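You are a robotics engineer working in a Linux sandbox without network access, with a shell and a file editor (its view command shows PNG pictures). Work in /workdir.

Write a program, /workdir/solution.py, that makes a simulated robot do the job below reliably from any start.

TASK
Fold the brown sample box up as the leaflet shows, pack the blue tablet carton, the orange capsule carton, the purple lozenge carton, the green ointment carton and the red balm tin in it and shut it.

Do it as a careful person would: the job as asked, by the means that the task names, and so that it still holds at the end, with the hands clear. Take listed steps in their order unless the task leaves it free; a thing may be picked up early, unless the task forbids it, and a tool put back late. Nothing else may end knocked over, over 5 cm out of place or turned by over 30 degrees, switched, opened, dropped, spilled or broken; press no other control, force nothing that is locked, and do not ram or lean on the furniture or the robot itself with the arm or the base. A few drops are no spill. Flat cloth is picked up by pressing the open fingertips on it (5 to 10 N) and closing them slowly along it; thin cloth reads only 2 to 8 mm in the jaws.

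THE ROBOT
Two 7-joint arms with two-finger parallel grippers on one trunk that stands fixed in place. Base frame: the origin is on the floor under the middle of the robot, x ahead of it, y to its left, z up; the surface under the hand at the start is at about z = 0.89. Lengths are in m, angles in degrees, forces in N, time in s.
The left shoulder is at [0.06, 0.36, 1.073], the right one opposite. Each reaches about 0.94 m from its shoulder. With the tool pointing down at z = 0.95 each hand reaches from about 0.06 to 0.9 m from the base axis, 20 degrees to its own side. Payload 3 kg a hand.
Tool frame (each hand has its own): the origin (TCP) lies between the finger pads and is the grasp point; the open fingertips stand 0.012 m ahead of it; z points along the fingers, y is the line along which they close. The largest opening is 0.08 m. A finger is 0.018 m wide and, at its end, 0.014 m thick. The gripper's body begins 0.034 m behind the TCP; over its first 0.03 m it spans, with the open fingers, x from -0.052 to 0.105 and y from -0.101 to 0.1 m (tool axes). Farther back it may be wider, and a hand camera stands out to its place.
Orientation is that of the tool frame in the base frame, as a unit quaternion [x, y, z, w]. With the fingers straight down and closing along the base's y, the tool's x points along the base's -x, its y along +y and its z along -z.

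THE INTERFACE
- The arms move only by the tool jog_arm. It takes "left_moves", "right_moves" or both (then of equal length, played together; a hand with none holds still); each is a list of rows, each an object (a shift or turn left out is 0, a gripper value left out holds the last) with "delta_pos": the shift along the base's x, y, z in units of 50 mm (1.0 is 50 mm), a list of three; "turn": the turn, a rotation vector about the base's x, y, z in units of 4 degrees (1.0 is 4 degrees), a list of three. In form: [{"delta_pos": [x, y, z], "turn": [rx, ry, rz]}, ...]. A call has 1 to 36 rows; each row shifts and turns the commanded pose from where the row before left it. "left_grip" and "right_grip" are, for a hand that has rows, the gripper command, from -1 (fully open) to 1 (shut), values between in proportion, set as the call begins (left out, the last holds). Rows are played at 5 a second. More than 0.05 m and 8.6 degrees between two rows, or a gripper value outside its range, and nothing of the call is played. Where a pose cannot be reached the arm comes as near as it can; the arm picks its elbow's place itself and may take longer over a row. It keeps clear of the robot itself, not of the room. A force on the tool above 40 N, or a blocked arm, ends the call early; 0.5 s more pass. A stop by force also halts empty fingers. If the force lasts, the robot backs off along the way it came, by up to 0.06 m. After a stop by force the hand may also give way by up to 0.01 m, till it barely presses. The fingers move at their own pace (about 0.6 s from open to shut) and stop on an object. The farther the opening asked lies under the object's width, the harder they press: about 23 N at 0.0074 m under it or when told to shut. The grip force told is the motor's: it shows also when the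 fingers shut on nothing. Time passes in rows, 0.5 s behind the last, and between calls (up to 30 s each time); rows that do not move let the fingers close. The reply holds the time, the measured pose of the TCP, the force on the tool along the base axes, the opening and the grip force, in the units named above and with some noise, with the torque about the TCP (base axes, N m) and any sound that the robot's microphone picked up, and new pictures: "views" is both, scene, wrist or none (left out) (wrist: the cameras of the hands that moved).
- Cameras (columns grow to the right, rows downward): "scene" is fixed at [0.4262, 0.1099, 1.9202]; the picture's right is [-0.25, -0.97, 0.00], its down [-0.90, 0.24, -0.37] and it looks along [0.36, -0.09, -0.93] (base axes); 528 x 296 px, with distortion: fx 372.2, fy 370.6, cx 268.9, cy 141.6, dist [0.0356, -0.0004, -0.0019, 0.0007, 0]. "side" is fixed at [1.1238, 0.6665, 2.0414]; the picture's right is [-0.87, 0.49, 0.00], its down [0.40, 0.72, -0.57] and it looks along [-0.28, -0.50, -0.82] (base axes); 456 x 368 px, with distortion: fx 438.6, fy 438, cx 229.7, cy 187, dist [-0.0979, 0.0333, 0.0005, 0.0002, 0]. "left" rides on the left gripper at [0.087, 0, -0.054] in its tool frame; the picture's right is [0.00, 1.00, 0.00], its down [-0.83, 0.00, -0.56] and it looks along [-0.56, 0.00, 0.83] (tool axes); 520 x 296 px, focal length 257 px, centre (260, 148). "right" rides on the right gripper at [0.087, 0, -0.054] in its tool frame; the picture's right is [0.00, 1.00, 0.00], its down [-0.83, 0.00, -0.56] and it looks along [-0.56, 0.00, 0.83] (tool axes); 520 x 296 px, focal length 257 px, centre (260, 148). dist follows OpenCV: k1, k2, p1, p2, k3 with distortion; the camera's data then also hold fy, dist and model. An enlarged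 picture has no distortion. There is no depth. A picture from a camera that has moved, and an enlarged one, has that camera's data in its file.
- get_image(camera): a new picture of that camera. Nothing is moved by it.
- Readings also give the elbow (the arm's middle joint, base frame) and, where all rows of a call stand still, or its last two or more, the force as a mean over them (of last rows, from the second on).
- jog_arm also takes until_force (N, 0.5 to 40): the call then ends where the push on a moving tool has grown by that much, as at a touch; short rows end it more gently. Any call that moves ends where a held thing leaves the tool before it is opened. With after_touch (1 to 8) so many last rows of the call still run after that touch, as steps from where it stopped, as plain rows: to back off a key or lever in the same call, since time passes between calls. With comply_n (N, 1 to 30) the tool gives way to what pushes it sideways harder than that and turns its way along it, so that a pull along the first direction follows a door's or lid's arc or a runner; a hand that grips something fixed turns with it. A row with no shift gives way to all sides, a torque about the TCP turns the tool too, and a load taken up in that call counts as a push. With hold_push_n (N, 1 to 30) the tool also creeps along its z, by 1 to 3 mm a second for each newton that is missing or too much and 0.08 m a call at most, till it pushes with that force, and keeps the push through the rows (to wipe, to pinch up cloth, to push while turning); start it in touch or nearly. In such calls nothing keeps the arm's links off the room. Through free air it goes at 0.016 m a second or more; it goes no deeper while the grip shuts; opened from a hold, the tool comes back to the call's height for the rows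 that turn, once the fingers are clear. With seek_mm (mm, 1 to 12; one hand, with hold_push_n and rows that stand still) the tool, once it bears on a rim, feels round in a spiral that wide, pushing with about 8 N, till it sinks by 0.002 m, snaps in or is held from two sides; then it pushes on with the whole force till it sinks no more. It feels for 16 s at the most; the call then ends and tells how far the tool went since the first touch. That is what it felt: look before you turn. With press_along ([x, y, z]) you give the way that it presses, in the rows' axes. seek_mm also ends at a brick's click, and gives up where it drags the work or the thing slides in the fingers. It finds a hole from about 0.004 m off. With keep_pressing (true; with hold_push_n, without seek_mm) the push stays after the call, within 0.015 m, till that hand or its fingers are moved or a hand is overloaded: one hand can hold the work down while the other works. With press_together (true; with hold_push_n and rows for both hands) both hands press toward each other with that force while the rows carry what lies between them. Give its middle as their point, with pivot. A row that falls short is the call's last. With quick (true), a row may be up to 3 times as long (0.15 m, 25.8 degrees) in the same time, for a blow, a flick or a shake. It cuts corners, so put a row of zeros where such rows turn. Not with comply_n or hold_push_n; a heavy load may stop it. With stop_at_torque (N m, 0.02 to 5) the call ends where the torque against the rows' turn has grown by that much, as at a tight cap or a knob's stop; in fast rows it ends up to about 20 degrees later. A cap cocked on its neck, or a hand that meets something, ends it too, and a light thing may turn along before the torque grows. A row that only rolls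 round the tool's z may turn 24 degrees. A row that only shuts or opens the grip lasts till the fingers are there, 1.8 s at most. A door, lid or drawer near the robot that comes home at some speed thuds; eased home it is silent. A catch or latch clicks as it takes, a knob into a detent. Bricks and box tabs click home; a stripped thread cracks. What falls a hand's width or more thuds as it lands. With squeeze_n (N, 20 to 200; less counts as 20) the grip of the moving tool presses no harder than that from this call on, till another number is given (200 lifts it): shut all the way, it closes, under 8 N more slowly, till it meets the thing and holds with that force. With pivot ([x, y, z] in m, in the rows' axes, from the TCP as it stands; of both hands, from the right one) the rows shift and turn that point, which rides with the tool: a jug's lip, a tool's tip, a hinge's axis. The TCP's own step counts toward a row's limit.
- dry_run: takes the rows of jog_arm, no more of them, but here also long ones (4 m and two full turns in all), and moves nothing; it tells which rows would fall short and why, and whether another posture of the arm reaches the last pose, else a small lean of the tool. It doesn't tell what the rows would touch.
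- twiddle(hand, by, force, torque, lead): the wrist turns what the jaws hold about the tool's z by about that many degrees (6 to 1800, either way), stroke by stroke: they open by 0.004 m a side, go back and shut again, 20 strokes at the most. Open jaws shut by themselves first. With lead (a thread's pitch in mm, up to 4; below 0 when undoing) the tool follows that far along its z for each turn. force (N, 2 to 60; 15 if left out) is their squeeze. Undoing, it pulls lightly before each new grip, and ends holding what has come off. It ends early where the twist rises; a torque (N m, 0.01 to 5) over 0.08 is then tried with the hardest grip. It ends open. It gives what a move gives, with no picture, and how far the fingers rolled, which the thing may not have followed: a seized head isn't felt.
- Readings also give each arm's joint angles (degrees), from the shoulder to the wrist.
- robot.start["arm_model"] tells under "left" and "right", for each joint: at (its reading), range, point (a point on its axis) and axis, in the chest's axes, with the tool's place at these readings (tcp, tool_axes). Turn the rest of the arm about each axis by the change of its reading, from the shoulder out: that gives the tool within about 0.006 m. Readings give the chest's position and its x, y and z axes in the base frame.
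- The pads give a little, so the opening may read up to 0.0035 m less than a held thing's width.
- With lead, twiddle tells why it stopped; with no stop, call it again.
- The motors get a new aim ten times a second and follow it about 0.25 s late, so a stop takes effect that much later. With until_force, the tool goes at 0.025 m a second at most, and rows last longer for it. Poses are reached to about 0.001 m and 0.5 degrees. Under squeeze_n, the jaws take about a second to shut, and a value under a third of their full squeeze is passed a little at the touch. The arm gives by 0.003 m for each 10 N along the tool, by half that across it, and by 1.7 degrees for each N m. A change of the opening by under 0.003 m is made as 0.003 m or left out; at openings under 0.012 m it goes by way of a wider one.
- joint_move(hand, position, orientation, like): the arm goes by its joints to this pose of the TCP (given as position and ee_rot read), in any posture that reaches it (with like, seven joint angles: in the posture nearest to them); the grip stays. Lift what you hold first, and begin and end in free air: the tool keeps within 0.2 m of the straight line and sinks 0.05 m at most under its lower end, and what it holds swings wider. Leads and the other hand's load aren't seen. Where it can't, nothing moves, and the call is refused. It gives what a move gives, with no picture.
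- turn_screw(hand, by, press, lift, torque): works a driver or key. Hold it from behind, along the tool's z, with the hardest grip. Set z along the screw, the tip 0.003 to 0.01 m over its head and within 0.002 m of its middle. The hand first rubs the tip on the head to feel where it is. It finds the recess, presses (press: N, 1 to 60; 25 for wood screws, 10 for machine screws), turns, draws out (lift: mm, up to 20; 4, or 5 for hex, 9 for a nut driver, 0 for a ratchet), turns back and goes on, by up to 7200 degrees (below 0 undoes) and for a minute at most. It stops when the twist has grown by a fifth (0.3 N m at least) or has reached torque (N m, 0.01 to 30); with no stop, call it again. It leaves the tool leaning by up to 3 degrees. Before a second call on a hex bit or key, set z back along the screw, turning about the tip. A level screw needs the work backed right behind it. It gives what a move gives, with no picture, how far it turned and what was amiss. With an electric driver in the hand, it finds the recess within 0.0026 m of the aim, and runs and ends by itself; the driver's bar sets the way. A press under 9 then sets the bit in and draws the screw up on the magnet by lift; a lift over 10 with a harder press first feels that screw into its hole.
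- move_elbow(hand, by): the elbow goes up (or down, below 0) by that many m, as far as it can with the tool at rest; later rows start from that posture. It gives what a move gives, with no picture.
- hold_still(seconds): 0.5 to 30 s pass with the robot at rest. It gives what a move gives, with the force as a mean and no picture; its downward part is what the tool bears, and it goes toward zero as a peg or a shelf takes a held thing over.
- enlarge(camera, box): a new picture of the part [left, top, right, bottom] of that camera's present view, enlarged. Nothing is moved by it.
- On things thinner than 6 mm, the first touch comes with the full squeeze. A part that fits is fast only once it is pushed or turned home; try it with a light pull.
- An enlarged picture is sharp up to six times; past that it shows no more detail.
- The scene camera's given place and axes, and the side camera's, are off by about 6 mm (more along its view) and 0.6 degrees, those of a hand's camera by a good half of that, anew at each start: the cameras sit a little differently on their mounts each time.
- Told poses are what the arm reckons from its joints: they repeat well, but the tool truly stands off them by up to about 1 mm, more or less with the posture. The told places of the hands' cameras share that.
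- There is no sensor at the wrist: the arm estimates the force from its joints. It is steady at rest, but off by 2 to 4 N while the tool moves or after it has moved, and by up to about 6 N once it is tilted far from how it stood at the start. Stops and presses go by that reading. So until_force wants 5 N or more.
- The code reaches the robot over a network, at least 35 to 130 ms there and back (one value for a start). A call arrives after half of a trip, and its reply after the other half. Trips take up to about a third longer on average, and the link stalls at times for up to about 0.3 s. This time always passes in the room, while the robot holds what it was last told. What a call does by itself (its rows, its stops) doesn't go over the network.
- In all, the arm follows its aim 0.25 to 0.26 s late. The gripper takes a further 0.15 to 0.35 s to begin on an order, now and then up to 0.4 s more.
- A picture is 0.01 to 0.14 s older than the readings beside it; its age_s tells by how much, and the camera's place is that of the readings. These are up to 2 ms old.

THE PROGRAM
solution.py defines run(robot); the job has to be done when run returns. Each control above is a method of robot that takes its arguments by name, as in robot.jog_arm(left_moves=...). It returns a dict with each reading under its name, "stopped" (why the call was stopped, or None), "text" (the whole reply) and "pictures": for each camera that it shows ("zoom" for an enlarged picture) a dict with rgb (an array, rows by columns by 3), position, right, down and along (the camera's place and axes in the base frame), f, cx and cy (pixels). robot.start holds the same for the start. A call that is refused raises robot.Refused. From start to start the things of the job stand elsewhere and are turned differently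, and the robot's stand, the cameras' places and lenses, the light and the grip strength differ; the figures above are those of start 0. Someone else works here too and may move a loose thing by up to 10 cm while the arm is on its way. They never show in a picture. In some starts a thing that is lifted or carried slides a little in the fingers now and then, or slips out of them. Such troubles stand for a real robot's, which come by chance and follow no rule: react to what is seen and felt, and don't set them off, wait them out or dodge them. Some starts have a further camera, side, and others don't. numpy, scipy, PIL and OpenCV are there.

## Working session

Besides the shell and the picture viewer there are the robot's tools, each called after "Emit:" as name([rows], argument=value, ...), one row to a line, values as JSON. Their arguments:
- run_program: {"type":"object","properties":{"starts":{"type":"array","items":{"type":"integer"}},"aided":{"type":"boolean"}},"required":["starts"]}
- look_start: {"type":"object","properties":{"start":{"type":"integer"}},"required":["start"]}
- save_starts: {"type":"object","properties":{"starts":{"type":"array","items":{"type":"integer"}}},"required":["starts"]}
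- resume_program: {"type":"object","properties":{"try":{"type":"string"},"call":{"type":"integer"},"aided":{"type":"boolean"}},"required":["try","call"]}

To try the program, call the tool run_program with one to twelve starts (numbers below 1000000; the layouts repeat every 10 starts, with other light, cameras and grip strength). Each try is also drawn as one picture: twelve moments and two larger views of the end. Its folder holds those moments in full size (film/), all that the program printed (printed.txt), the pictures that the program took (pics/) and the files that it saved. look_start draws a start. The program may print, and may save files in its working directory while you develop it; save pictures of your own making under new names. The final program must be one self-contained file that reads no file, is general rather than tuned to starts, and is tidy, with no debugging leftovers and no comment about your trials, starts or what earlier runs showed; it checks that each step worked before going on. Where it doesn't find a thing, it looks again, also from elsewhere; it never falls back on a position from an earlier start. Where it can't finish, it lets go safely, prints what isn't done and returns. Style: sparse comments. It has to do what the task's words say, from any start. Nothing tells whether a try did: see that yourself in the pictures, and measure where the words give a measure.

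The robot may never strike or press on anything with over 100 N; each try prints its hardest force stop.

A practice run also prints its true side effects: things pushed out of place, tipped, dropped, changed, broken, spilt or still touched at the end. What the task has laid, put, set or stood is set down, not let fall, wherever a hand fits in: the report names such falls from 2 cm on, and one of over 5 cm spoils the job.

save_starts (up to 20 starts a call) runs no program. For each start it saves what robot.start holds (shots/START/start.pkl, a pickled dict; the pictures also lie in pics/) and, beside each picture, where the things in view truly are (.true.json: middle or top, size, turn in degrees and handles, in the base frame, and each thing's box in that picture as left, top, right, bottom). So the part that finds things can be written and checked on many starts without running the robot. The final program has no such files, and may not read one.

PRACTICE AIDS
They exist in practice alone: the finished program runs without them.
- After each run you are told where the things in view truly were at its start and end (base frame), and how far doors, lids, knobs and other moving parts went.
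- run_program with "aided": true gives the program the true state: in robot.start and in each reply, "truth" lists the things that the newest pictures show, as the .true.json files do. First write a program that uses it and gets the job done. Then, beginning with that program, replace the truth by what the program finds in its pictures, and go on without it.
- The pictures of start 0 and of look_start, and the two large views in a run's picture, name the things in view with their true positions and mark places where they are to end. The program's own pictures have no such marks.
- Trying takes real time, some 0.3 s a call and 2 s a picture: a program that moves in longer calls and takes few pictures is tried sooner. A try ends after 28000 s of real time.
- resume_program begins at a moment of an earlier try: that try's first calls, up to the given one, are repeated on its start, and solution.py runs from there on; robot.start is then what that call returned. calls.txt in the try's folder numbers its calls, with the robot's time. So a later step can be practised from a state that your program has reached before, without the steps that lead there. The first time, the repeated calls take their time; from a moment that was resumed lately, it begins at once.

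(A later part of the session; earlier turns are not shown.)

```bash
cd /workdir && ls src dev && wc -l src/*.py && cat src/40_look.py
```

```text
dev:
50_fold_035.py
b.sh
e1.py
e2.py
e3.py
e4.py
e5.py
e6.py
e7.py
e8.py
kin.py
lg.sh
lg2.sh
lib.py
lidlog.sh
looks.py
m2.py
mk.sh
mock.py
mont.py
ortho.py
pn.py
posture.py
pr.sh
pv.py
r0.py
r1.py
r2.py
r3.py
r4.py
r5.py
r6.py
r7.py
reach.py
rx.py
sheet.py
src_050
src_051
src_052
src_053
src_058
src_064
src_065
st75.py
st83.py
sub.py
t1.py
t10.py
t11.py
t2.py
t20.py
t21.py
t22.py
t23.py
t24.py
t25.py
t26.py
t3.py
t4.py
t5.py
t6.py
t7.py
t8.py
t9.py
x1.py
x2.py

src:
10_rig.py
20_sight.py
30_samples.py
40_look.py
50_fold.py
60_pack.py
70_run.py
aid.py
  226 src/10_rig.py
  284 src/20_sight.py
  214 src/30_samples.py
  164 src/40_look.py
  429 src/50_fold.py
  212 src/60_pack.py
   15 src/70_run.py
   84 src/aid.py
 1628 total


# ------------------------------------------------------------------ looking

TRIES = 7
SHIFTS = 0 * U, 0 * U, 40 * U + 70 * V, -20 * U - 70 * V
FARTHEST = {'left': 1.1, 'right': 0.92}
SEARCH = {'left': [(0.93, 0.22), (0.75, 0.48), (0.78, 0.2), (0.8, 0.0), (0.93, 0.4)],
          'right': [(0.73, -0.32), (0.66, -0.3), (0.7, -0.05), (0.85, -0.25), (0.72, -0.5)]}


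def leaning(hand, lean, camera=1):
    """Fingers tilted toward the box from the hand's own side, closing along u, camera on top (1) or below (-1)."""
    return aim(-SIDE[hand] * sin(lean) * V - cos(lean) * W, -SIDE[hand] * camera * V)


class Looking:
    """Keeps track of the box and the samples with the hands' cameras."""

    def __init__(self, robot):
        self.rig = Rig(robot)
        self.cameras = {hand: Camera() for hand in HANDS}
        self.box = Box(0.68, 0, 0)
        self.views = []
        self.doubted = None

    def view(self, hand):
        return View(self.cameras[hand], self.rig.robot.get_image(camera=hand)['pictures'][hand], self.rig.opening(hand))

    def views_from(self, poses):
        with suppress(OutOfReach):
            self.rig.travel(poses, dict.fromkeys(poses, 80), self.clearance(160))
        return [self.view(hand) for hand in poses]

    def clearance(self, least=100):
        """Heights to travel at; only the left hand has the lid in its way."""
        return {'left': max((self.box.corners()[:, 2].max() - TABLE) * 1000 + 55, least), 'right': least}

    def settle(self, box, hinges):
        folded = [name for name, angle in box.angles.items() if angle > 0 or name in hinges]
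        for _ in range(2 if hinges else 1):
            for hinge in hinges:
                box = box.scanned(self.views, hinge)
            box, agreed = box.fitted(self.views, folded)
        return agreed, box

    def survey(self, shift):
        self.rig.park({h: (np.minimum(self.box.point(shift + [0, 62 + 260 * SIDE[h], 230]), [0.74, 1, 2]), leaning(h, 58))
                       for h in HANDS}, self.clearance(160))
        self.views = [self.view(hand) for hand in HANDS]

    def look(self, *hinges):
        """Find the box from both its ends, and how far those hinges are folded."""
        for shift in SHIFTS:
            before = self.box
            self.survey(shift)
            agreed, box = self.settle(before, hinges)
            if agreed < 0.85:
                agreed, box = max((agreed, box), self.settle(before.searched(self.views).fitted(self.views)[0], hinges),
                                  key=lambda found: found[0])
            if agreed > 0.55:
                self.box = box
            if agreed > 0.7 and box.near(before, 60, 25):
                return
        raise Trouble('the box is not to be seen in any shape that I know')

    def calibrate(self):
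        """Work out how the cameras sit on their mounts, from four pictures of the flat blank."""
        for shift in SHIFTS:
            self.survey(shift)
            self.box, _ = self.box.searched(self.views).fitted(self.views)
            close = self.views_from({h: (np.minimum(self.box.point([-20, 62 + 170 * SIDE[h], 170]), [0.7, 1, 2]),
                                         aim(-W, -U)) for h in HANDS})
            self.box, agreed = self.box.fitted(self.views + close, cameras=list(self.cameras.values()))
            if agreed > 0.8:
                return
            for camera in self.cameras.values():
                camera.error = np.zeros(6)
        raise Trouble('the flat box is not to be seen')

    def confirm(self, *hands):
        """Check the box from close by, unless a full look has just cleared such a doubt."""
        doubted, self.doubted = self.doubted, None
        if doubted and self.box.near(doubted, 4, 2):
            return
        for beyond in (self.box.overhang(self.view(hand)) for hand in hands):
            if np.sum(beyond > 7) > 18 + 0.2 * len(beyond) or np.sum(abs(beyond) < 7) < 0.15 * len(beyond) - 3:
                self.doubted = self.box
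                raise Trouble('the box is not where it was')

    def approach(self, poses, grips, clear=100):
        self.rig.travel(poses, grips, clear)
        self.confirm(*poses)

    def sight(self, item, views, where=lambda place: True):
        """Tells whether the sample shows in those views, and notes its place."""
        found = [(score, place) for view in views for score, place in item.sightings(view.past(self.box))
                 if score > 0.5 and where(place) and place.origin[0] < FARTHEST[item.hand]]
        if not found:
            return False
        # In the box, a neighbour's white stripe can pass for its own.
        packed = item.place and self.box.holds(item.place)
        _, place = max(found, key=lambda found: found[0] + (0.15 if packed and found[1].near(item.place, 8, 360) else 0))
        level = 3 if self.box.holds(place) else 2 if item.place and not place.near(item.place, 25, 360) else item.level
        item.lay(place, level)
        item.seen, item.upset = True, False
        return True

    def find(self, item):
        for x, y in ([item.place.origin[:2]] if item.place else []) + SEARCH[item.hand]:
            pose = np.array([np.clip(x - 0.14, 0.45, 0.78), y, TABLE + 0.235]), aim(sin(10) * U - cos(10) * W, -U)
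            views = self.views_from({item.hand: pose})
            if self.sight(item, views):
                return views
        raise Trouble(f'the {item.name} is not to be seen')

    def inspect(self, item):
        """Look at a sample from three sides, since it may lie tilted or turned over."""
        for _ in range(3):
            before, views = item.place, []
            over = Place(np.clip(before.origin[0], 0.5, 0.78), before.origin[1], 0)
            height = self.clearance(215)[item.hand] - 75
            for yaw in (0, 120, 240):
                views += self.views_from({item.hand: over.tip(height * W, aim(-W, turn(W, yaw * SIDE[item.hand]) @ U))})
            score, *pose = item.posed(views, self.box)
            if score > 0.08:
                item.settle(self.box, *pose)
            else:
                self.find(item)
            if item.place.near(before, 70 if score > 0.08 else 20, 360):
                item.seen = True
                return
        raise Trouble(f'the {item.name} is not where it seems to be')

    def back_off(self):
        """Set down what is held, open what is pinched and draw both hands back the way that their fingers point."""
        rig = self.rig
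        for hand in HANDS:
            height = (rig.goal[hand][0][2] - TABLE) * 1000
            if 15 < rig.opening(hand) < 60 and rig.state[hand + '_grip_force'] > 12 and height > 30:
                with suppress(Trouble):
                    rig.move(hand, [rig.shifted(hand, (20 - height) * W)], step=5, until_force=7, holding=True)
            for _ in range(3):
                with suppress(Trouble):
                    if rig.opening(hand) > 1.5:
                        rig.move(hand, [rig.shifted(hand, 2 * W)] * 4, rig.opening(hand) + 10)
                    if rig.goal[hand][0][2] < TABLE + 0.2:
                        rig.move(hand, [rig.shifted(hand, 4 * W - 10 * rig.goal[hand][1][:, 2]),
                                        rig.shifted(hand, 15 * W - 70 * rig.goal[hand][1][:, 2])], step=10)
                    break

    def repeat(self, step, done, *hinges):
        """Do the step and look, until it has worked."""
        for _ in range(TRIES):
            if done():
                return
            try:
                step()
            except Trouble as trouble:
                print('Trying again:', trouble)
                self.back_off()
            self.look(*hinges)
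        if not done():
            raise Trouble(f'it did not work in {TRIES} tries')
```

```bash
cd /workdir && cat src/30_samples.py && cat dev/b.sh
```

```text
# ------------------------------------------------------------------ the samples

SMALL = 16, 10, 6, 4, 3, 2


def skin(size):
    """Points spread over a carton or a tin, and their normals."""
    points, normals = [], []
    for axis, sign in itertools.product(range(3), (-1, 1)):
        lines = [[sign * s / 2] if i == axis else ((np.arange(s // 5) + 0.5) / (s // 5) - 0.5) * s for i, s in enumerate(size)]
        points += itertools.product(*lines)
        normals += [sign * np.eye(3)[axis]] * (len(points) - len(normals))
    points, normals = np.array(points), np.array(normals)
    if size[0] != size[1]:
        return points, normals
    rim = normals[:, 2] == 0
    normals[rim] = [unit(p * (1, 1, 0)) for p in points[rim]]
    points[rim, :2] = normals[rim, :2] * size[0] / 2
    keep = np.hypot(*points.T[:2]) < size[0] / 2 + 0.1
    return points[keep], normals[keep]


class Sample:
    """It is lowered into the box at the first spot, set down at the second and pushed to the third."""

    def __init__(self, name, size, hand, slack, *spots):
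        self.name, self.size, self.hand, self.slack = name, np.array(size, float), hand, slack
        self.spots = [np.array([*spot, 3.0]) for spot in spots]
        self.colour, self.round = name.split()[0], size[0] == size[1]
        self.heading = 0 if hand == 'left' else -90
        self.seen = self.upset = self.dropped = False
        self.lay(None, 4)
        a, b, height = self.size / (2, 2, 1)
        if self.round:
            self.corners, self.faces = prism([(a * cos(t), b * sin(t)) for t in range(0, 360, 20)], 0, height)
        else:
            # Only a band of a carton's top is coloured.
            corners, faces = prism([(-a, -b), (a, -b), (a, b), (-a, b)], 0, height)
            self.corners = np.vstack([corners, [(-a, -0.2 * b, height), (a, -0.2 * b, height)]])
            self.faces = [np.array([8, 9, 2, 3])] + faces[3:]
        self.skin, self.normals = skin(self.size)

    def lay(self, place, level, pitch=0, on_side=False):
        self.place, self.level, self.pitch = place, level, pitch
        self.lying = self.size[[0, 2, 1]] if on_side else self.size

    def handy(self, x, y, yaw):
        """Of its two ends, the one that suits its hand's wrist."""
        middle = 30 if self.hand == 'left' else -90
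        return Place(x, y, (yaw - middle + 90) % 180 + middle - 90)

    def tall(self):
        return self.lying[0] * abs(sin(self.pitch)) + self.lying[2] * cos(self.pitch)

    def points(self):
        return self.place.point(self.skin * self.lying / self.size @ turn(V, self.pitch) + (self.level + self.tall() / 2) * W)

    def patches(self, view, mask):
        """Middle and direction of each patch of its colour that is about its size."""
        length, width, height = self.size
        pieces = [contour[:, 0] for contour in contours(mask, 31) if len(contour) > 25]
        pieces = sorted(pieces, key=len)[-5:]
        # Glare may cut a patch in two.
        for pixels in pieces + [np.vstack(pair) for pair in itertools.combinations(pieces, 2)]:
            points = view.on_plane(pixels, self.level + (0 if self.round else height - 2))[:, :2] * 1000
            middle, sides, yaw = cv2.minAreaRect(points.astype(np.float32))
            if len(pixels) > 50 and 0.6 * length < max(sides) < length + 45 and 8 < min(sides) < width + 35:
                if self.round:
                    away = unit(middle - view.position[:2] * 1000)
                    middle = middle + away * (width / 2 + min((points - middle) @ away))
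                yield *np.divide(middle, 1000), yaw + 90 * (sides[0] < sides[1])

    def lettering(self, view, place):
        """How plainly dark print shows where the white stripe should be."""
        length, width, height = self.size
        line = [(u, v * width, self.level + height) for v in (-0.34, -0.3, -0.26) for u in np.linspace(-0.2, 0.2, 40) * length]
        pixels = view.project(place.point(line))
        value = read(view.value * (view.saturation < 0.12), pixels).reshape(3, -1)
        return np.mean(ndimage.grey_closing(value, (1, 13)) - value) / view.value.mean() * np.mean(value > 0) ** 2

    def centred(self, view, place):
        """Moved along its length to where both ends of the top lie on steps in colour."""
        length, width, height = self.size
        along = np.arange(-length / 2 - 14, length / 2 + 14.1, 0.5)
        steps = 0
        for v in (-0.45, -0.16, -0.04, 0.45):
            pixels = view.project(place.point([(u, v * width, self.level + height) for u in along]))
            colours = np.array([read(channel, pixels) for channel in cv2.split(view.image)])
            step = np.linalg.norm(ndimage.gaussian_filter1d(np.log(colours + 0.1), 1.6, order=1), axis=0) ** 0.7
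            steps = steps + np.where(read(view.valid, pixels) > 0.99, step, np.nan)
        both = steps[:57] * steps[-57:]
        shift = 0 if np.isnan(both[18:39]).any() else np.nanargmax(both) / 2 - 14
        return Place(*place.point(shift * U)[:2], place.yaw)

    def label(self, view, place):
        """How plainly a pale disc in a red rim shows near that place, and where."""
        u, v = np.mgrid[-44:44.1:0.5, -44:44.1:0.5]
        pixels = view.project(place.point(np.column_stack([u.ravel(), v.ravel(), np.full(u.size, self.level + self.size[2])])))
        red, green, _ = (read(channel, pixels).reshape(u.shape) for channel in cv2.split(view.image))
        redness = np.clip((red - green) / (red + green + 0.1), 0, 0.25).astype(np.float32)
        radius = np.hypot(u, v)[40:-40, 40:-40] / self.size[0] * 2
        rim, disc = abs(radius - 0.96) < 0.04, abs(radius - 0.82) < 0.06
        match = cv2.matchTemplate(redness, (rim / rim.sum() - disc / disc.sum()).astype(np.float32), cv2.TM_CCORR)
        _, best, _, (j, i) = cv2.minMaxLoc(match)
        return best, Place(*place.point([i / 2 - 20, j / 2 - 20, 0])[:2], place.yaw)

    def sightings(self, view):
        """A score, about 1 at best, and a place for each way that it might lie."""
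        def project(p):
            return [view.project(Place(*p).point(self.corners + self.level * W))]

        for mask in (view.mask(self.colour), view.mask(self.colour, 2.3)):
            for x, y, yaw in self.patches(view, mask):
                if self.round:
                    p, miss = fit([view], [mask], self.faces, project, [x, y, self.heading], [0.01, 0.01, 0], SMALL)
                    contrast, place = self.label(view, Place(*p))
                    yield 0.2 + 0.5 * agreement(miss / 2) + 5 * contrast, place if contrast > 0.04 else Place(*p)
                    continue
                # Sides that lie in shadow are missing from the mask.
                for faces, turned in itertools.product((self.faces, self.faces[:1]), (yaw, yaw + 180)):
                    p, miss = fit([view], [mask], faces, project, [x, y, turned], [0.01, 0.01, 10], SMALL)
                    place = self.centred(view, Place(*p))
                    score = agreement(miss) + 3 * min(self.lettering(view, place), 0.1) - 0.2
                    yield score, self.handy(*place.origin[:2], place.yaw)

    def posed(self, views, box):
        """The middle and the axes, tilted or not, that best explain its colour in the views; in the box frame."""
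        masks = [cv2.GaussianBlur((2.0 * view.mask(self.colour) - 1) * view.valid, (0, 0), 2) for view in views]
        coloured = np.where(self.round | (abs(self.normals[:, 0]) + (self.normals[:, 2] < 0) > 0), 1,
                            np.where(self.normals[:, 2] > 0, self.skin[:, 1] > -0.1 * self.size[1], 0.2))

        def seen(view, mask, points):
            hidden = box.hides(points, box.local(view.frame()[0]))
            return read(mask, view.project(box.point(points).reshape(-1, 3))).reshape(hidden.shape) * ~hidden

        def scores(middles, axes):
            points = middles[:, None] + self.skin @ axes.transpose(0, 2, 1)
            total = 0
            for view, mask in zip(views, masks):
                rays = box.local(view.frame()[0]) - middles
                area = np.maximum((rays[:, None] @ axes)[:, 0] @ self.normals.T, 0) / np.linalg.norm(rays, axis=1)[:, None] ** 3
                total = total + (area * coloured * seen(view, mask, points)).sum(1) * rays[:, 2] ** 2 / len(views)
            return total * 25 / self.size[0] / self.size[1] - 0.03 * np.maximum(-points[..., 2].min(1), 0)

        grid = box.local(self.place.origin) + np.mgrid[-120:121:4, -120:121:4, 8:60:4].transpose(1, 2, 3, 0)
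        votes = ndimage.uniform_filter(sum(seen(view, mask, grid) for view, mask in zip(views, masks)), (7, 7, 3))
        starts = itertools.product((0, 45, 90, 135, 180, 225, 270, 315), (-45, 0, 45), (0, 90, 180, 270))
        axes = Rotation.from_euler('ZYX', list(starts), degrees=True).as_matrix()
        middles = np.tile(grid.reshape(-1, 3)[votes.argmax()], (len(axes), 1))
        random = np.random.default_rng(0)
        for spread, keep in zip(np.geomspace(8, 0.4, 28), np.geomspace(len(axes), 4, 28).astype(int)):
            steps = random.normal(0, spread, (len(axes), 24, 6)) * (np.arange(24) > 0)[:, None]
            middles = (middles[:, None] + steps[..., :3]).reshape(-1, 3)
            axes = Rotation.from_rotvec(2 * steps[..., 3:].reshape(-1, 3), degrees=True).as_matrix() @ np.repeat(axes, 24, 0)
            score = scores(middles, axes)
            best = score.reshape(-1, 24).argmax(1) + np.arange(0, len(score), 24)
            best = best[np.argsort(-score[best])[:keep]]
            middles, axes = middles[best], axes[best]
        return score[best[0]], middles[0], axes[0]

    def settle(self, box, middle, axes):
        """Note that pose as a heading and a pitch about whichever of its axes lies most level."""
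        if self.round:
            across = unit(np.cross(W, axes[:, 2]) + 1e-6 * U)
            along, on_side = np.cross(across, axes[:, 2]), False
        else:
            on_side = abs(axes[2, 1]) > abs(axes[2, 2]) + 0.2
            along, across = axes[:, 0], axes[:, 2 if on_side else 1]
        place = self.handy(*box.point(middle)[:2], box.yaw + np.degrees(np.arctan2(-across[0], across[1])))
        pitch = np.degrees(np.arctan(along[2] / (along @ box.axes.T @ place.axes[:, 0])))
        self.lay(place, 0, pitch * (abs(pitch) > 9), on_side)
        level = middle[2] - self.tall() / 2
        self.level = level if level > 9 else 3 if box.holds(place) else np.clip(level, 0, 4)
        self.upset = axes[2, 2] < cos(14) or level > 9


class Grip:
    """A way to hold a sample: the hand's heading and lean, and where its fingertips are."""

    def __init__(self, item, lean, turned, part, play):
        length, width, _ = item.lying
        self.place, self.level, self.lean = item.handy(*item.place.origin[:2], item.place.yaw + turned), item.level, lean
        self.width = length if turned else width
        self.gap = min(self.width + play, 80)
        self.offset = part * length * cos(item.pitch)
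        self.bite = max(item.tall() / 2 - part * length * sin(item.pitch) - 1.5 + min(item.level, 4) / 2, item.tall() - 40)
        self.plain = not (lean or part or item.pitch or turned and not item.round)

    def pose(self, place, level, lean=0):
        tips = np.array([-self.offset, 0, level + self.bite + 8 * abs(sin(lean))])
        return place.tip(tips, aim(sin(lean) * U - cos(lean) * W, U))

    def short(self, by):
        """The pose that many mm short of taking the sample."""
        p, R = self.pose(self.place, self.level, self.lean)
        return p - R[:, 2] * by / 1000, R

    def hits(self, points, short):
        """How many of those points the fingers, the hand's body or its camera would meet."""
        p, R = self.short(short)
        x, y, z = ((points - p) @ R * 1000).T
        fingers = (abs(x) < 11) & (abs(y) < self.gap / 2 + np.where(z < -10, 23, 15)) & (z < 13)
        body = ((abs(x) < 34) & (abs(y) < 102) | (abs(x - 60) < 47) & (abs(y) < 25)) & (z < -33)
        return np.count_nonzero(fingers | body)


def samples():
    return [Sample('blue tablet carton', (72, 42, 19), 'right', (5, 6), (-36, 18), (-42, 18), (-62, 30)),
            Sample('orange capsule carton', (72, 42, 19), 'right', (5, 6), (8, 18), (3, 18), (-17, 30)),
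            Sample('purple lozenge carton', (66, 38, 18), 'left', (8, 8), (46, -10), (46, 6), (46, 45)),
            Sample('green ointment carton', (95, 27, 20), 'left', (8, 7), (22, -28), (22, -28), (-28, -37)),
            Sample('red balm tin', (47, 47, 19), 'right', (12, 16), (49, -6), (49, -6), (49, -6))]
#!/bin/bash
# dev build: src/[0-9]*.py + aid + run file
cd /workdir; cat src/[0-9]*.py src/aid.py dev/$1 > solution.py; python3 -c "import ast;ast.parse(open('solution.py').read())"
```

```bash
cd /workdir && cat src/20_sight.py && cat dev/t25.py && cat dev/r0.py && cat src/70_run.py
```

```text
# ------------------------------------------------------------------ pictures

# Middle hue, its tolerance and the least saturation.
COLOURS = {'brown': (35, 19, 0.14), 'blue': (220, 20, 0.10), 'orange': (23, 8.5, 0.19),
           'purple': (265, 22, 0.09), 'green': (138, 35, 0.08), 'red': (3, 12, 0.17)}


def contours(mask, gap):
    mask = cv2.morphologyEx(mask.astype(np.uint8), cv2.MORPH_CLOSE, cv2.getStructuringElement(cv2.MORPH_ELLIPSE, (gap, gap)))
    return cv2.findContours(mask, cv2.RETR_EXTERNAL, cv2.CHAIN_APPROX_NONE)[0]


def solid(mask):
    return cv2.drawContours(np.zeros(mask.shape, np.uint8), contours(mask, 9), -1, 1, -1)


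def edge_distance(mask):
    """Pixels to the mask's edge, below 0 inside."""
    return cv2.distanceTransform(1 - mask, cv2.DIST_L2, 5) - cv2.distanceTransform(mask, cv2.DIST_L2, 5) + mask - 0.5


def read(image, pixels, outside=0):
    return ndimage.map_coordinates(image, pixels.T[::-1], order=1, cval=outside, output=float)


def prism(outline, low, high, first=0):
    """Corners and faces (top, bottom, then the sides) of an upright prism."""
    outline = np.array(outline, float)
    if cv2.contourArea(outline.astype(np.float32), True) < 0:
        outline = outline[::-1]
    n = len(outline)
    corners = np.array([[*p, w] for w in (high, low) for p in outline])
    faces = [range(n), range(2 * n - 1, n - 1, -1)] + [(i, i + n, (i + 1) % n + n, (i + 1) % n) for i in range(n)]
    return corners, [np.array(face) + first for face in faces]


class Camera:
    """A hand's camera, with its white balance and the error of its mount (mm and degrees)."""

    def __init__(self):
        self.white = None
        self.error = np.zeros(6)

    def balanced(self, rgb):
        if self.white is None:
            pixels = rgb[rgb.max(2) < 250] + 1.0
            pixels = pixels[pixels.sum(1) > 0.5 * np.percentile(pixels.sum(1), 90)]
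            tint = pixels / pixels.mean(1, keepdims=True)
            warmth = tint[:, 0] - tint[:, 2]
            self.white = np.median(tint[warmth < np.percentile(warmth, 10) + 0.1], 0)
        # Burnt-out parts stay white.
        return np.minimum(rgb / self.white / 255, 1 / self.white.max()).astype(np.float32)


class View:
    """A picture from a hand's camera, at twice its size."""

    def __init__(self, camera, picture, opening):
        self.camera = camera
        self.position = np.array(picture['position'])
        self.axes = np.column_stack([picture[k] for k in ('right', 'down', 'along')])
        self.f, self.centre = 2 * picture['f'], 2 * np.array([picture['cx'], picture['cy']]) - 0.5
        self.image = cv2.GaussianBlur(cv2.resize(camera.balanced(picture['rgb']), None, fx=2, fy=2), (0, 0), 1.2)
        self.hue, saturation, self.value = cv2.split(cv2.cvtColor(self.image, cv2.COLOR_RGB2HSV))
        self.saturation = saturation * self.value / (self.value + 0.15)
        rows, columns = np.indices(self.hue.shape)
        self.valid = np.zeros(self.hue.shape, np.uint8)
        self.valid[6:-6, 6:-6] = ((rows < 420) | (abs(columns - self.centre[0]) < 2.3 * opening - 28))[6:-6, 6:-6]

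    def mask(self, colour, strictness=1):
        hue, tolerance, least = COLOURS[colour]
        return solid((abs((self.hue - hue + 180) % 360 - 180) < tolerance) & (self.saturation > least * strictness))

    def past(self, box):
        """The same view, less the part where the three standing walls hide the inside of the box."""
        view = copy.copy(self)
        if box.walled():
            corners, faces = prism([(-92, 74), (-92, -63), (92, -63), (92, 74)], 20, 49)
            view.valid = self.valid & ~draw(faces[2:5], self.project(box.point(corners)), self.valid.shape)
        return view

    def frame(self, error=None):
        error = self.camera.error if error is None else error
        return self.position + self.axes @ error[:3] / 1000, self.axes @ Rotation.from_rotvec(error[3:], degrees=True).as_matrix()

    def project(self, points, error=None):
        position, axes = self.frame(error)
        d = (points - position) @ axes
        return self.centre + self.f * d[:, :2] / np.maximum(d[:, 2:], 0.01)

    def on_plane(self, pixels, height):
        position, axes = self.frame()
        rays = np.column_stack([(pixels - self.centre) / self.f, np.ones(len(pixels))]) @ axes.T
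        return position + rays * (TABLE + height / 1000 - position[2]) / np.minimum(rays[:, 2:], -0.05)


def facing(faces, pixels):
    return [face for face in faces if cv2.contourArea(pixels[face].astype(np.float32), True) < 0]


def draw(faces, pixels, shape):
    mask = np.zeros(shape, np.uint8)
    for face in facing(faces, pixels):
        cv2.fillPoly(mask, [np.round(pixels[face] * 8).astype(np.int32)], 1, shift=3)
    return solid(mask)


def outline(faces, pixels, view):
    """Points on the model's silhouette, as weights of its corners, and how far off its edge each is."""
    edges = np.array(sorted({tuple(sorted(edge)) for face in facing(faces, pixels) for edge in zip(face, np.roll(face, 1))}))
    counts = np.minimum(np.linalg.norm(pixels[edges[:, 0]] - pixels[edges[:, 1]], axis=1) // 8, 150).astype(int)
    a, b = np.repeat(edges, counts, 0).T
    f = np.concatenate([(np.arange(n) + 0.5) / n for n in counts])
    points = pixels[a] + (pixels[b] - pixels[a]) * f[:, None]
    depth = read(edge_distance(draw(faces, pixels, view.valid.shape)), points)
    keep = np.flatnonzero((depth > -2) & (read(view.valid, points) > 0.99))
    weights = np.zeros((len(keep), len(pixels)))
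    weights[range(len(keep)), a[keep]] = 1 - f[keep]
    weights[range(len(keep)), b[keep]] = f[keep]
    return weights, depth[keep]


def fit(views, masks, faces, project, guess, spread, scales=(24, 16, 10, 6, 4, 3, 2, 2)):
    """Lay a model's silhouette on the masks' edges. Gives its parameters and the misses in pixels."""
    distances = [edge_distance(mask) for mask in masks]
    guess, spread = np.append(guess, 0.0), np.append(spread, 1.0)
    free, p = np.flatnonzero(spread), guess.copy()

    def misses(q):
        return np.concatenate([read(distance, weights @ pixels, 99) - depth - q[-1] for distance, pixels, (weights, depth)
                               in zip(distances, project(q[:-1]), outlines)])

    for scale in scales:
        outlines = [outline(faces, pixels, view) for view, pixels in zip(views, project(p[:-1]))]
        for _ in range(2):
            miss = misses(p)
            steps = np.diag(spread)[free] * 0.02
            slope = np.array([misses(p + step) - miss for step in steps]) / 0.02
            weight = 0.25 / (1 + (miss / scale) ** 2) ** 2 * (abs(slope).max(0, initial=0) < 1000)
            p[free] -= spread[free] * np.linalg.solve((slope * weight) @ slope.T + np.eye(len(free)),
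                                                      (slope * weight) @ miss + (p - guess)[free] / spread[free])
    return p[:-1], misses(p)


def agreement(miss):
    return np.sum(abs(miss) < 3) / max(len(miss), 20)


# ------------------------------------------------------------------ the box

HALF_U, HALF_V, WALL = 96.5, 74.0, 47.0


def blank():
    """Each panel's parent, its outward direction and distance to its hinge, and its outline when flat."""
    def mirrored(*half):
        return list(half) + [(-u, v) for u, v in half[::-1]]

    panels = {'base': (None, V, 0, mirrored((96.5, -74), (96.5, 74))),
              'front': ('base', -V, 74, mirrored((96.5, -74), (96.5, -121))),
              'top': ('front', -V, 121, mirrored((94.3, -121), (94.3, -128))),
              'inner': ('top', -V, 128, mirrored((92, -128), (92, -172), (69, -172), (67, -175), (36, -175), (34, -172))),
              'back': ('base', V, 74, mirrored((96.5, 74), (96.5, 121))),
              'lid': ('back', V, 121, mirrored((92.9, 121), (92.9, 259))),
              'flap': ('lid', V, 259, mirrored((87.4, 259), (75.4, 298)))}
    side = (96.5, -70.5), (143, -70.5), (143, 70.5), (96.5, 70.5)
    wing = (92, 125), (104, 132), (115, 142.7), (125, 158.8), (130.8, 170.6), (130.8, 237.3), (92, 252.8)
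    for s, name in ((-1, 'near'), (1, 'far')):
        panels[name + ' side'] = 'base', s * U, 96.5, [(s * u, v) for u, v in side]
        panels[name + ' wing'] = 'lid', s * U, 92, [(s * u, v) for u, v in wing]
        for e, end, tip in ((-1, 'front', 129.7), (1, 'back', 125)):
            ear = (99, 70.5), (141.2, 70.5), (141.2, tip - 19.7), (131.4, tip), (99, tip)
            panels[f'{name} {end} ear'] = name + ' side', e * V, 70.5, [(s * u, e * v) for u, v in ear]
    return panels


class Box(Place):
    """Where the box lies and how far each panel is folded."""

    PANELS = blank()
    FLAT, FACES = {}, []
    for name, panel in PANELS.items():
        FLAT[name], faces = prism(panel[3], 0, 3, sum(map(len, FLAT.values())))
        FACES += faces

    def __init__(self, x, y, yaw, angles=()):
        super().__init__(x, y, yaw)
        self.angles = {**dict.fromkeys(self.PANELS, 0.0), **dict(angles)}

    def at(self, place):
        return Box(*place.origin[:2], place.yaw, self.angles)

    def lid(self):
        return self.angles['back'] + self.angles['lid']

    def walled(self):
        return self.angles['front'] > 0

    def holds(self, place):
        return self.walled() and all(abs(self.local(place.origin)[:2]) < (HALF_U, HALF_V))

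    def hides(self, points, eye):
        """Which points lie behind one of the three standing walls; all in the box frame."""
        def zone(p):
            u, v = abs(p[..., 0]), p[..., 1]
            return np.where(v > HALF_V, 0, 1 * ((u < 98) & (v > -76)) + ((u < 95) & (v > -66)))

        above = points + (eye - points) * np.maximum(49 - points[..., 2:], 0) / (eye[2] - points[..., 2:])
        return (zone(points) != zone(above)) & self.walled()

    def edges(self):
        corners = Box(*self.origin[:2], self.yaw, {**self.angles, 'front': 90 * self.walled()}).corners()
        return np.vstack([np.linspace(corners[face], corners[np.roll(face, 1)], 30).reshape(-1, 3) for face in self.FACES])

    def corners(self):
        frames = {None: (np.eye(3), np.zeros(3))}
        for name, (parent, out, distance, _) in self.PANELS.items():
            R, shift = frames[parent]
            tilt = np.outer(W, out) - np.outer(out, W)
            Q = np.eye(3) + sin(self.angles[name]) * tilt + (1 - cos(self.angles[name])) * tilt @ tilt
            hinge = distance * out + 1.5 * W
            frames[name] = R @ Q, shift + R @ (hinge - Q @ hinge)
        return self.point(np.vstack([flat @ frames[name][0].T + frames[name][1] for name, flat in self.FLAT.items()]))

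    def searched(self, views, reach=0.14):
        """The best match on a coarse map of the table, within reach of this place."""
        cell, half, n = 0.005, 66, 66 + int(reach / 0.005)
        grid = np.array([(x, y, 0) for y in range(-n, n + 1) for x in range(-n, n + 1)]) * cell + self.origin
        maps = [read((2.0 * view.mask('brown') - 1) * view.valid, view.project(grid)).reshape(2 * n + 1, -1).astype(np.float32)
                for view in views]
        found = []
        for yaw in self.yaw + np.arange(-44, 45, 4):
            corners, score = Box(*self.origin[:2], yaw, self.angles).corners(), 0
            for view, seen in zip(views, maps):
                shadow = (view.on_plane(view.project(corners), 0) - self.origin)[:, :2] / cell + half
                stencil = np.zeros((2 * half + 1,) * 2, np.float32)
                for face in self.FACES:
                    cv2.fillPoly(stencil, [np.round(shadow[face]).astype(np.int32)], 1)
                score = score + cv2.matchTemplate(seen, stencil, cv2.TM_CCORR)
            _, best, _, where = cv2.minMaxLoc(score)
            found.append((best, *(self.origin[:2] + (np.array(where) - n + half) * cell), yaw))
        return Box(*max(found)[1:], self.angles)

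    def fitted(self, views, hinges=(), cameras=()):
        """The place, those hinges and those cameras' errors, refined. Also gives the share of the edge that agrees."""
        def unpack(p):
            errors = p[3 + len(hinges):].reshape(-1, 6)
            return Box(*p[:3], {**self.angles, **dict(zip(hinges, p[3:]))}), dict(zip(cameras, errors))

        def project(p):
            box, errors = unpack(p)
            corners = box.corners()
            return [view.project(corners, errors.get(view.camera)) for view in views]

        p, miss = fit(views, [view.mask('brown') for view in views], self.FACES, project,
                      [*self.origin[:2], self.yaw, *(self.angles[name] for name in hinges)] + [0] * 6 * len(cameras),
                      [0.02, 0.02, 5] + [4] * len(hinges) + [3, 3, 5, 0.4, 0.4, 0.4] * len(cameras))
        box, errors = unpack(p)
        for camera, error in errors.items():
            camera.error = error
        return box, agreement(miss)

    def scanned(self, views, hinge):
        """With that hinge at the angle that explains the pictures best, or left as it is if they don't tell."""
        masks = [view.mask('brown') for view in views]

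        def wrong(box):
            corners = box.corners()
            return sum(np.count_nonzero((draw(self.FACES, view.project(corners), mask.shape) ^ mask) & view.valid)
                       for view, mask in zip(views, masks))

        angles = range(0, 91 if hinge == 'front' else 121, 8)
        others = [Box(*self.origin[:2], self.yaw, {**self.angles, hinge: angle}) for angle in angles]
        return min([self] + others, key=lambda box: wrong(box) + 150 * (box is not self))

    def overhang(self, view):
        """For points along the expected silhouette, how many mm of card lie beyond them."""
        corners = self.corners()
        pixels = view.project(corners)
        weights, _ = outline(self.FACES, pixels, view)
        depth = (weights @ corners - view.position) @ view.axes[:, 2]
        return -read(edge_distance(view.mask('brown')), weights @ pixels) * depth * 1000 / view.f
import sys,re; sys.path.insert(0,'dev')
from t24 import *
from multiprocessing import Pool
def job(run):
    P,box,C=cams(run); F=firsts(run); T=LAY[int(run[-1])]; out={}
    for h in HANDS:
        v=load(C,P[F[h]])
        for it in samples():
            if it.hand!=h: continue
            t=T[it.name]; J=Looking.__new__(Looking); J.box=box
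            ok=J.sight(it,[v],lambda p:p.origin[1]*SIDE[h]>0)
            out[it.colour]=np.linalg.norm(it.place.local(t['centre'])[:2]) if ok else -1
    return run,out
if __name__=='__main__':
    R=dict(Pool(2).map(job,RUNS))
    for c in ('blue','orange','red','purple','green'):
        e=np.array([R[r][c] for r in RUNS])
        print(c,'missed',[r[-3:] for r in RUNS if R[r][c]<0],'>15:',[(r[-3:],round(R[r][c])) for r in RUNS if R[r][c]>15],'n>6: %d median %.1f'%(np.sum(e>6),np.median(e[e>=0])))



def run(robot):
    job = Packing(robot)
    steps = [('finding the things', job.lay_out), ('the side walls', job.fold_sides), ('the ears', job.fold_ears),
             ('the front wall', job.fold_front_wall), ('the back wall', job.fold_back_wall),
             ("the lid's flap and wings", job.fold_lid), ('packing', job.pack), ('shutting the lid', job.shut_lid)]
    for i, (_, step) in enumerate(steps):
        try:
            step()
        except Exception as trouble:
            job.back_off()
            print(f'Stopped: {trouble}. Not done: ' + ', '.join(name for name, _ in steps[i:]) + '.')
            return
    print('The box is folded, packed and shut.')
```

```bash
cd /workdir && cat src/60_pack.py
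```

```text
# ------------------------------------------------------------------ packing

STAGES = {'purple': (0.8, 0.54), 'green': (0.69, 0.44)}
STAGE = 0.78, -0.115
LEANS = {'left': (0, *range(15, 56, 5)), 'right': (0, 15, -15, 20, -20, 25, 30)}
CARRY = 59


class Packing(Folding):
    def __init__(self, robot):
        super().__init__(robot)
        self.samples = samples()

    def grip_for(self, item, short=0):
        """The plainest grip that the arm reaches and the hand has room for."""
        ways = [(0, 0), (90, 0), (45, 0), (135, 0)] if item.round else [(0, 0), (0, 0.33), (0, -0.33), (90, 0)]
        grips = [Grip(item, lean, turned, part, play) for lean in LEANS[item.hand] for turned, part in ways for play in (16, 9)
                 if not (turned and (item.pitch or item.lying[0] > 74))]
        grips = [grip for grip in grips if self.rig.stretch(item.hand, grip.short(0)) < REACH]
        if not grips:
            raise Trouble(f'the {item.name} is out of reach')
        things = np.vstack([self.box.edges()] + [each.points() for each in self.samples if each.place and each is not item])
        return min(grips, key=lambda grip: grip.hits(things, short) + (abs(grip.lean) - abs(grips[0].lean)) / 10)

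    def hover(self, item):
        """Bring the open hand over the sample, following it until it is seen right below."""
        there = False
        for _ in range(5):
            grip, before = self.grip_for(item, 70), item.place
            self.rig.travel({item.hand: grip.short(70)}, {item.hand: grip.gap}, self.clearance(110))
            if not self.sight(item, [self.view(item.hand)], lambda place: place.near(before, 130, 360)):
                if there:
                    return
                self.find(item)
                there = item.place.near(before, 15, 10)
            elif item.place.near(before, 15, 10):
                return
        raise Trouble(f'the {item.name} is not where it seems to be')

    def locate(self, item):
        if item.upset:
            self.inspect(item)
        if not item.upset:
            item.upset = True
            self.hover(item)

    def step_over(self, hand, pose, gap):
        """Straight there if the wrist has little to turn, else by way of a safe height."""
        little = np.trace(pose[1].T @ self.rig.goal[hand][1]) > 1 + 2 * cos(25)
        self.rig.travel({hand: pose}, {hand: gap}, 0 if little else self.clearance(110))

    def take(self, item, grip):
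        rig, hand = self.rig, item.hand
        item.seen, item.upset = False, True
        self.step_over(hand, grip.short(70), grip.gap)
        rig.move(hand, [grip.short(25)], step=20)
        rig.move(hand, [grip.short(0)], step=5, until_force=8)
        if rig.pose(hand)[0][2] > grip.short(5)[0][2] or not -4 < rig.grip(hand, 0, 25) - grip.width < 2.5:
            raise Trouble(f'the {item.name} is not between the fingers')
        item.dropped = True
        lifted = rig.shifted(hand, 25 * W - 15 * sin(grip.lean) * grip.place.axes[:, 0])
        rig.move(hand, [rig.within_reach(hand, lifted)], step=10, holding=True)

    def way(self, item, start, end):
        """The places to pass: square over a wall, and for the left hand round the far side of the lid."""
        def rank(place):
            return -999 if self.box.holds(place) else SIDE[item.hand] * self.box.local(place.origin)[1]

        u, v, _ = item.spots[0]
        stops = [(175, 300), (175, 70), (148, v)] if item.hand == 'left' else [(u, -125)]
        stops = [Place(*self.box.point([*stop, 0])[:2], self.box.yaw + item.heading) for stop in stops]
        low, high = sorted((rank(start), rank(end)))
        return sorted((stop for stop in stops if low < rank(stop) < high and self.box.walled()),
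                      key=rank, reverse=bool(rank(start) > rank(end))) + [end]

    def carry(self, item, grip, start, end):
        """The hand passes the box upright, which tilts a sample that it took at a lean."""
        rig, level = self.rig, CARRY + 70 * abs(sin(grip.lean)) if self.box.walled() else 25
        for place in self.way(item, start, end):
            try:
                path = rig.route(item.hand, grip.pose(place, level, grip.lean * (place is end)), level + grip.bite + 12)
                rig.move(item.hand, path, step=25, holding=True)
            finally:
                p, R = rig.pose(item.hand)
                item.place = Place(*(p + grip.offset * R[:, 0] / 1000)[:2], place.yaw)
            if rig.opening(item.hand) < grip.width - 6:
                raise Slipped(f'the {item.name} slipped out')

    def set_down(self, item, grip, place, level, lean=0):
        rig, hand = self.rig, item.hand
        rig.move(hand, [grip.pose(place, level + 12, lean)], step=10, holding=True)
        rig.move(hand, [grip.pose(place, level - 2 + min(4 - grip.bite, -4), lean)], step=2, holding=True,
                 until_force=10 if item.pitch else 5)
        rig.grip(hand, grip.width + 5)
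        item.place, item.level, item.dropped = place, level, False
        rig.move(hand, [rig.within_reach(hand, rig.shifted(hand, 45 * W))], step=10)

    def stage(self, item):
        return Place(*STAGES.get(item.colour, STAGE), item.heading)

    def bring_near(self, item, grip):
        """What lies tilted, hemmed in or far away is first laid where an upright hand can take it."""
        upset, stage = item.upset, self.stage(item)
        level = np.clip(grip.lean - (item.pitch + 110) % 180 + 110, -20, max(grip.lean, 40))
        lean = next((lean for lean in np.linspace(level, grip.lean, 8)
                     if self.rig.stretch(item.hand, grip.pose(stage, 15, lean)) < REACH), grip.lean)
        self.take(item, grip)
        self.carry(item, grip, grip.place, stage)
        self.set_down(item, grip, stage, 0, lean)
        item.upset = upset

    def fetch(self, item):
        self.locate(item)
        if not self.staged(item):
            self.bring_near(item, self.grip_for(item))
            self.locate(item)

    def staged(self, item):
        return item.seen and item.place.near(self.stage(item), 30, 360)

    def lay_out(self):
        """Find the samples, and fetch those that the raised lid would put out of reach."""
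        self.calibrate()
        views = []
        for item in sorted(self.samples, key=lambda item: item.hand, reverse=True):
            if not self.sight(item, views, lambda place: place.origin[1] * SIDE[item.hand] > 0):
                views = self.find(item)
        for item in self.samples:
            if item.hand == 'left':
                self.repeat(lambda: self.fetch(item), lambda: self.staged(item))

    def put_in(self, item, grip):
        rig, hand, box = self.rig, item.hand, self.box
        upset, stage = item.upset, self.stage(item)
        lowered, laid = (Place(*box.point(spot)[:2], box.yaw + item.heading) for spot in item.spots[:2])
        self.take(item, grip)
        self.carry(item, grip, grip.place, lowered)
        try:
            self.confirm(hand)
            touched = rig.move(hand, [grip.pose(place, 8) for place in (lowered, laid)], step=5, until_force=7, holding=True)
            if touched and rig.pose(hand)[0][2] > grip.pose(laid, 14)[0][2]:
                raise Trouble(f'something is in the way of the {item.name}')
        except Slipped:
            raise
        except Trouble:
            self.carry(item, grip, lowered, stage)
            self.set_down(item, grip, stage, 0)
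            raise
        self.set_down(item, grip, laid, 3)
        item.upset = upset

    def push(self, item, start, end):
        rig, hand, box = self.rig, item.hand, self.box
        way, R = unit(end - start), aim(-W, turn(W, item.heading) @ U)
        reach = (item.lying[0] / 2 + 9) * abs(way @ R[:, 0]) + (item.lying[1] / 2 + 12) * abs(way @ R[:, 1])
        behind = start - (reach + 6) * way
        item.place, item.seen = Place(*box.point(end)[:2], item.place.yaw), False
        self.step_over(hand, box.tip(behind + 50 * W, R), 0)
        rig.move(hand, [box.tip(behind + 22 * W, R)], step=10)
        rig.move(hand, [box.tip(behind + 6 * W, R), box.tip(end - reach * way + 6 * W, R),
                        box.tip(end - (reach + 5) * way + 6 * W, R)], step=4, until_force=7)
        rig.move(hand, [rig.shifted(hand, 45 * W)], step=15)

    def lies(self, item, low, high):
        """Whether it was laid flat and square in the box with its middle between those spots."""
        p = self.box.local(item.place.origin)[:2]
        square = item.round or abs((item.place.yaw - self.box.yaw - item.heading + 90) % 180 - 90) < 12
        return (square and not item.pitch and not item.dropped and item.level < 9
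                and all(p > np.minimum(low, high)[:2] - item.slack) and all(p < np.maximum(low, high)[:2] + item.slack))

    def in_place(self, item):
        return self.lies(item, item.spots[2], item.spots[2])

    def clear_of_lid(self, item):
        u, v, w = self.box.local(item.points()).T
        return max(abs(u)) < 89 and -61 < min(v) and max(v) < 73 and max(w) < 47

    def stow(self, item, good):
        _, laid, end = item.spots
        self.locate(item)
        if good(item):
            return
        if not self.lies(item, laid, end):
            if not self.grip_for(item).plain:
                self.bring_near(item, self.grip_for(item))
                self.locate(item)
            if not self.grip_for(item).plain:
                return
            self.put_in(item, self.grip_for(item))
            self.locate(item)
        for axis in (V, U):
            start = self.box.local(item.place.origin) + 3 * W
            if self.lies(item, laid, end) and (end - start) @ axis * np.sign((end - laid) @ axis) > 2.5:
                self.push(item, start, start + axis * (end - start))
        self.rig.move(item.hand, [self.rig.shifted(item.hand, 50 * W)], step=20)

    def stowed(self, item, good):
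        return (item.seen or not item.upset and self.sight(item, self.views[1:], self.box.holds)) and good(item)

    def pack(self):
        """Each in turn, and then all once more to see that the lid will clear them."""
        for good, item in itertools.product((self.in_place, self.clear_of_lid), self.samples):
            self.bring(WORK)
            item.seen = False
            try:
                self.repeat(lambda: self.stow(item, good), lambda: self.stowed(item, good))
            except Trouble:
                self.inspect(item)
                if not self.box.holds(item.place):
                    raise Trouble(f'the {item.name} is not in the box')
```

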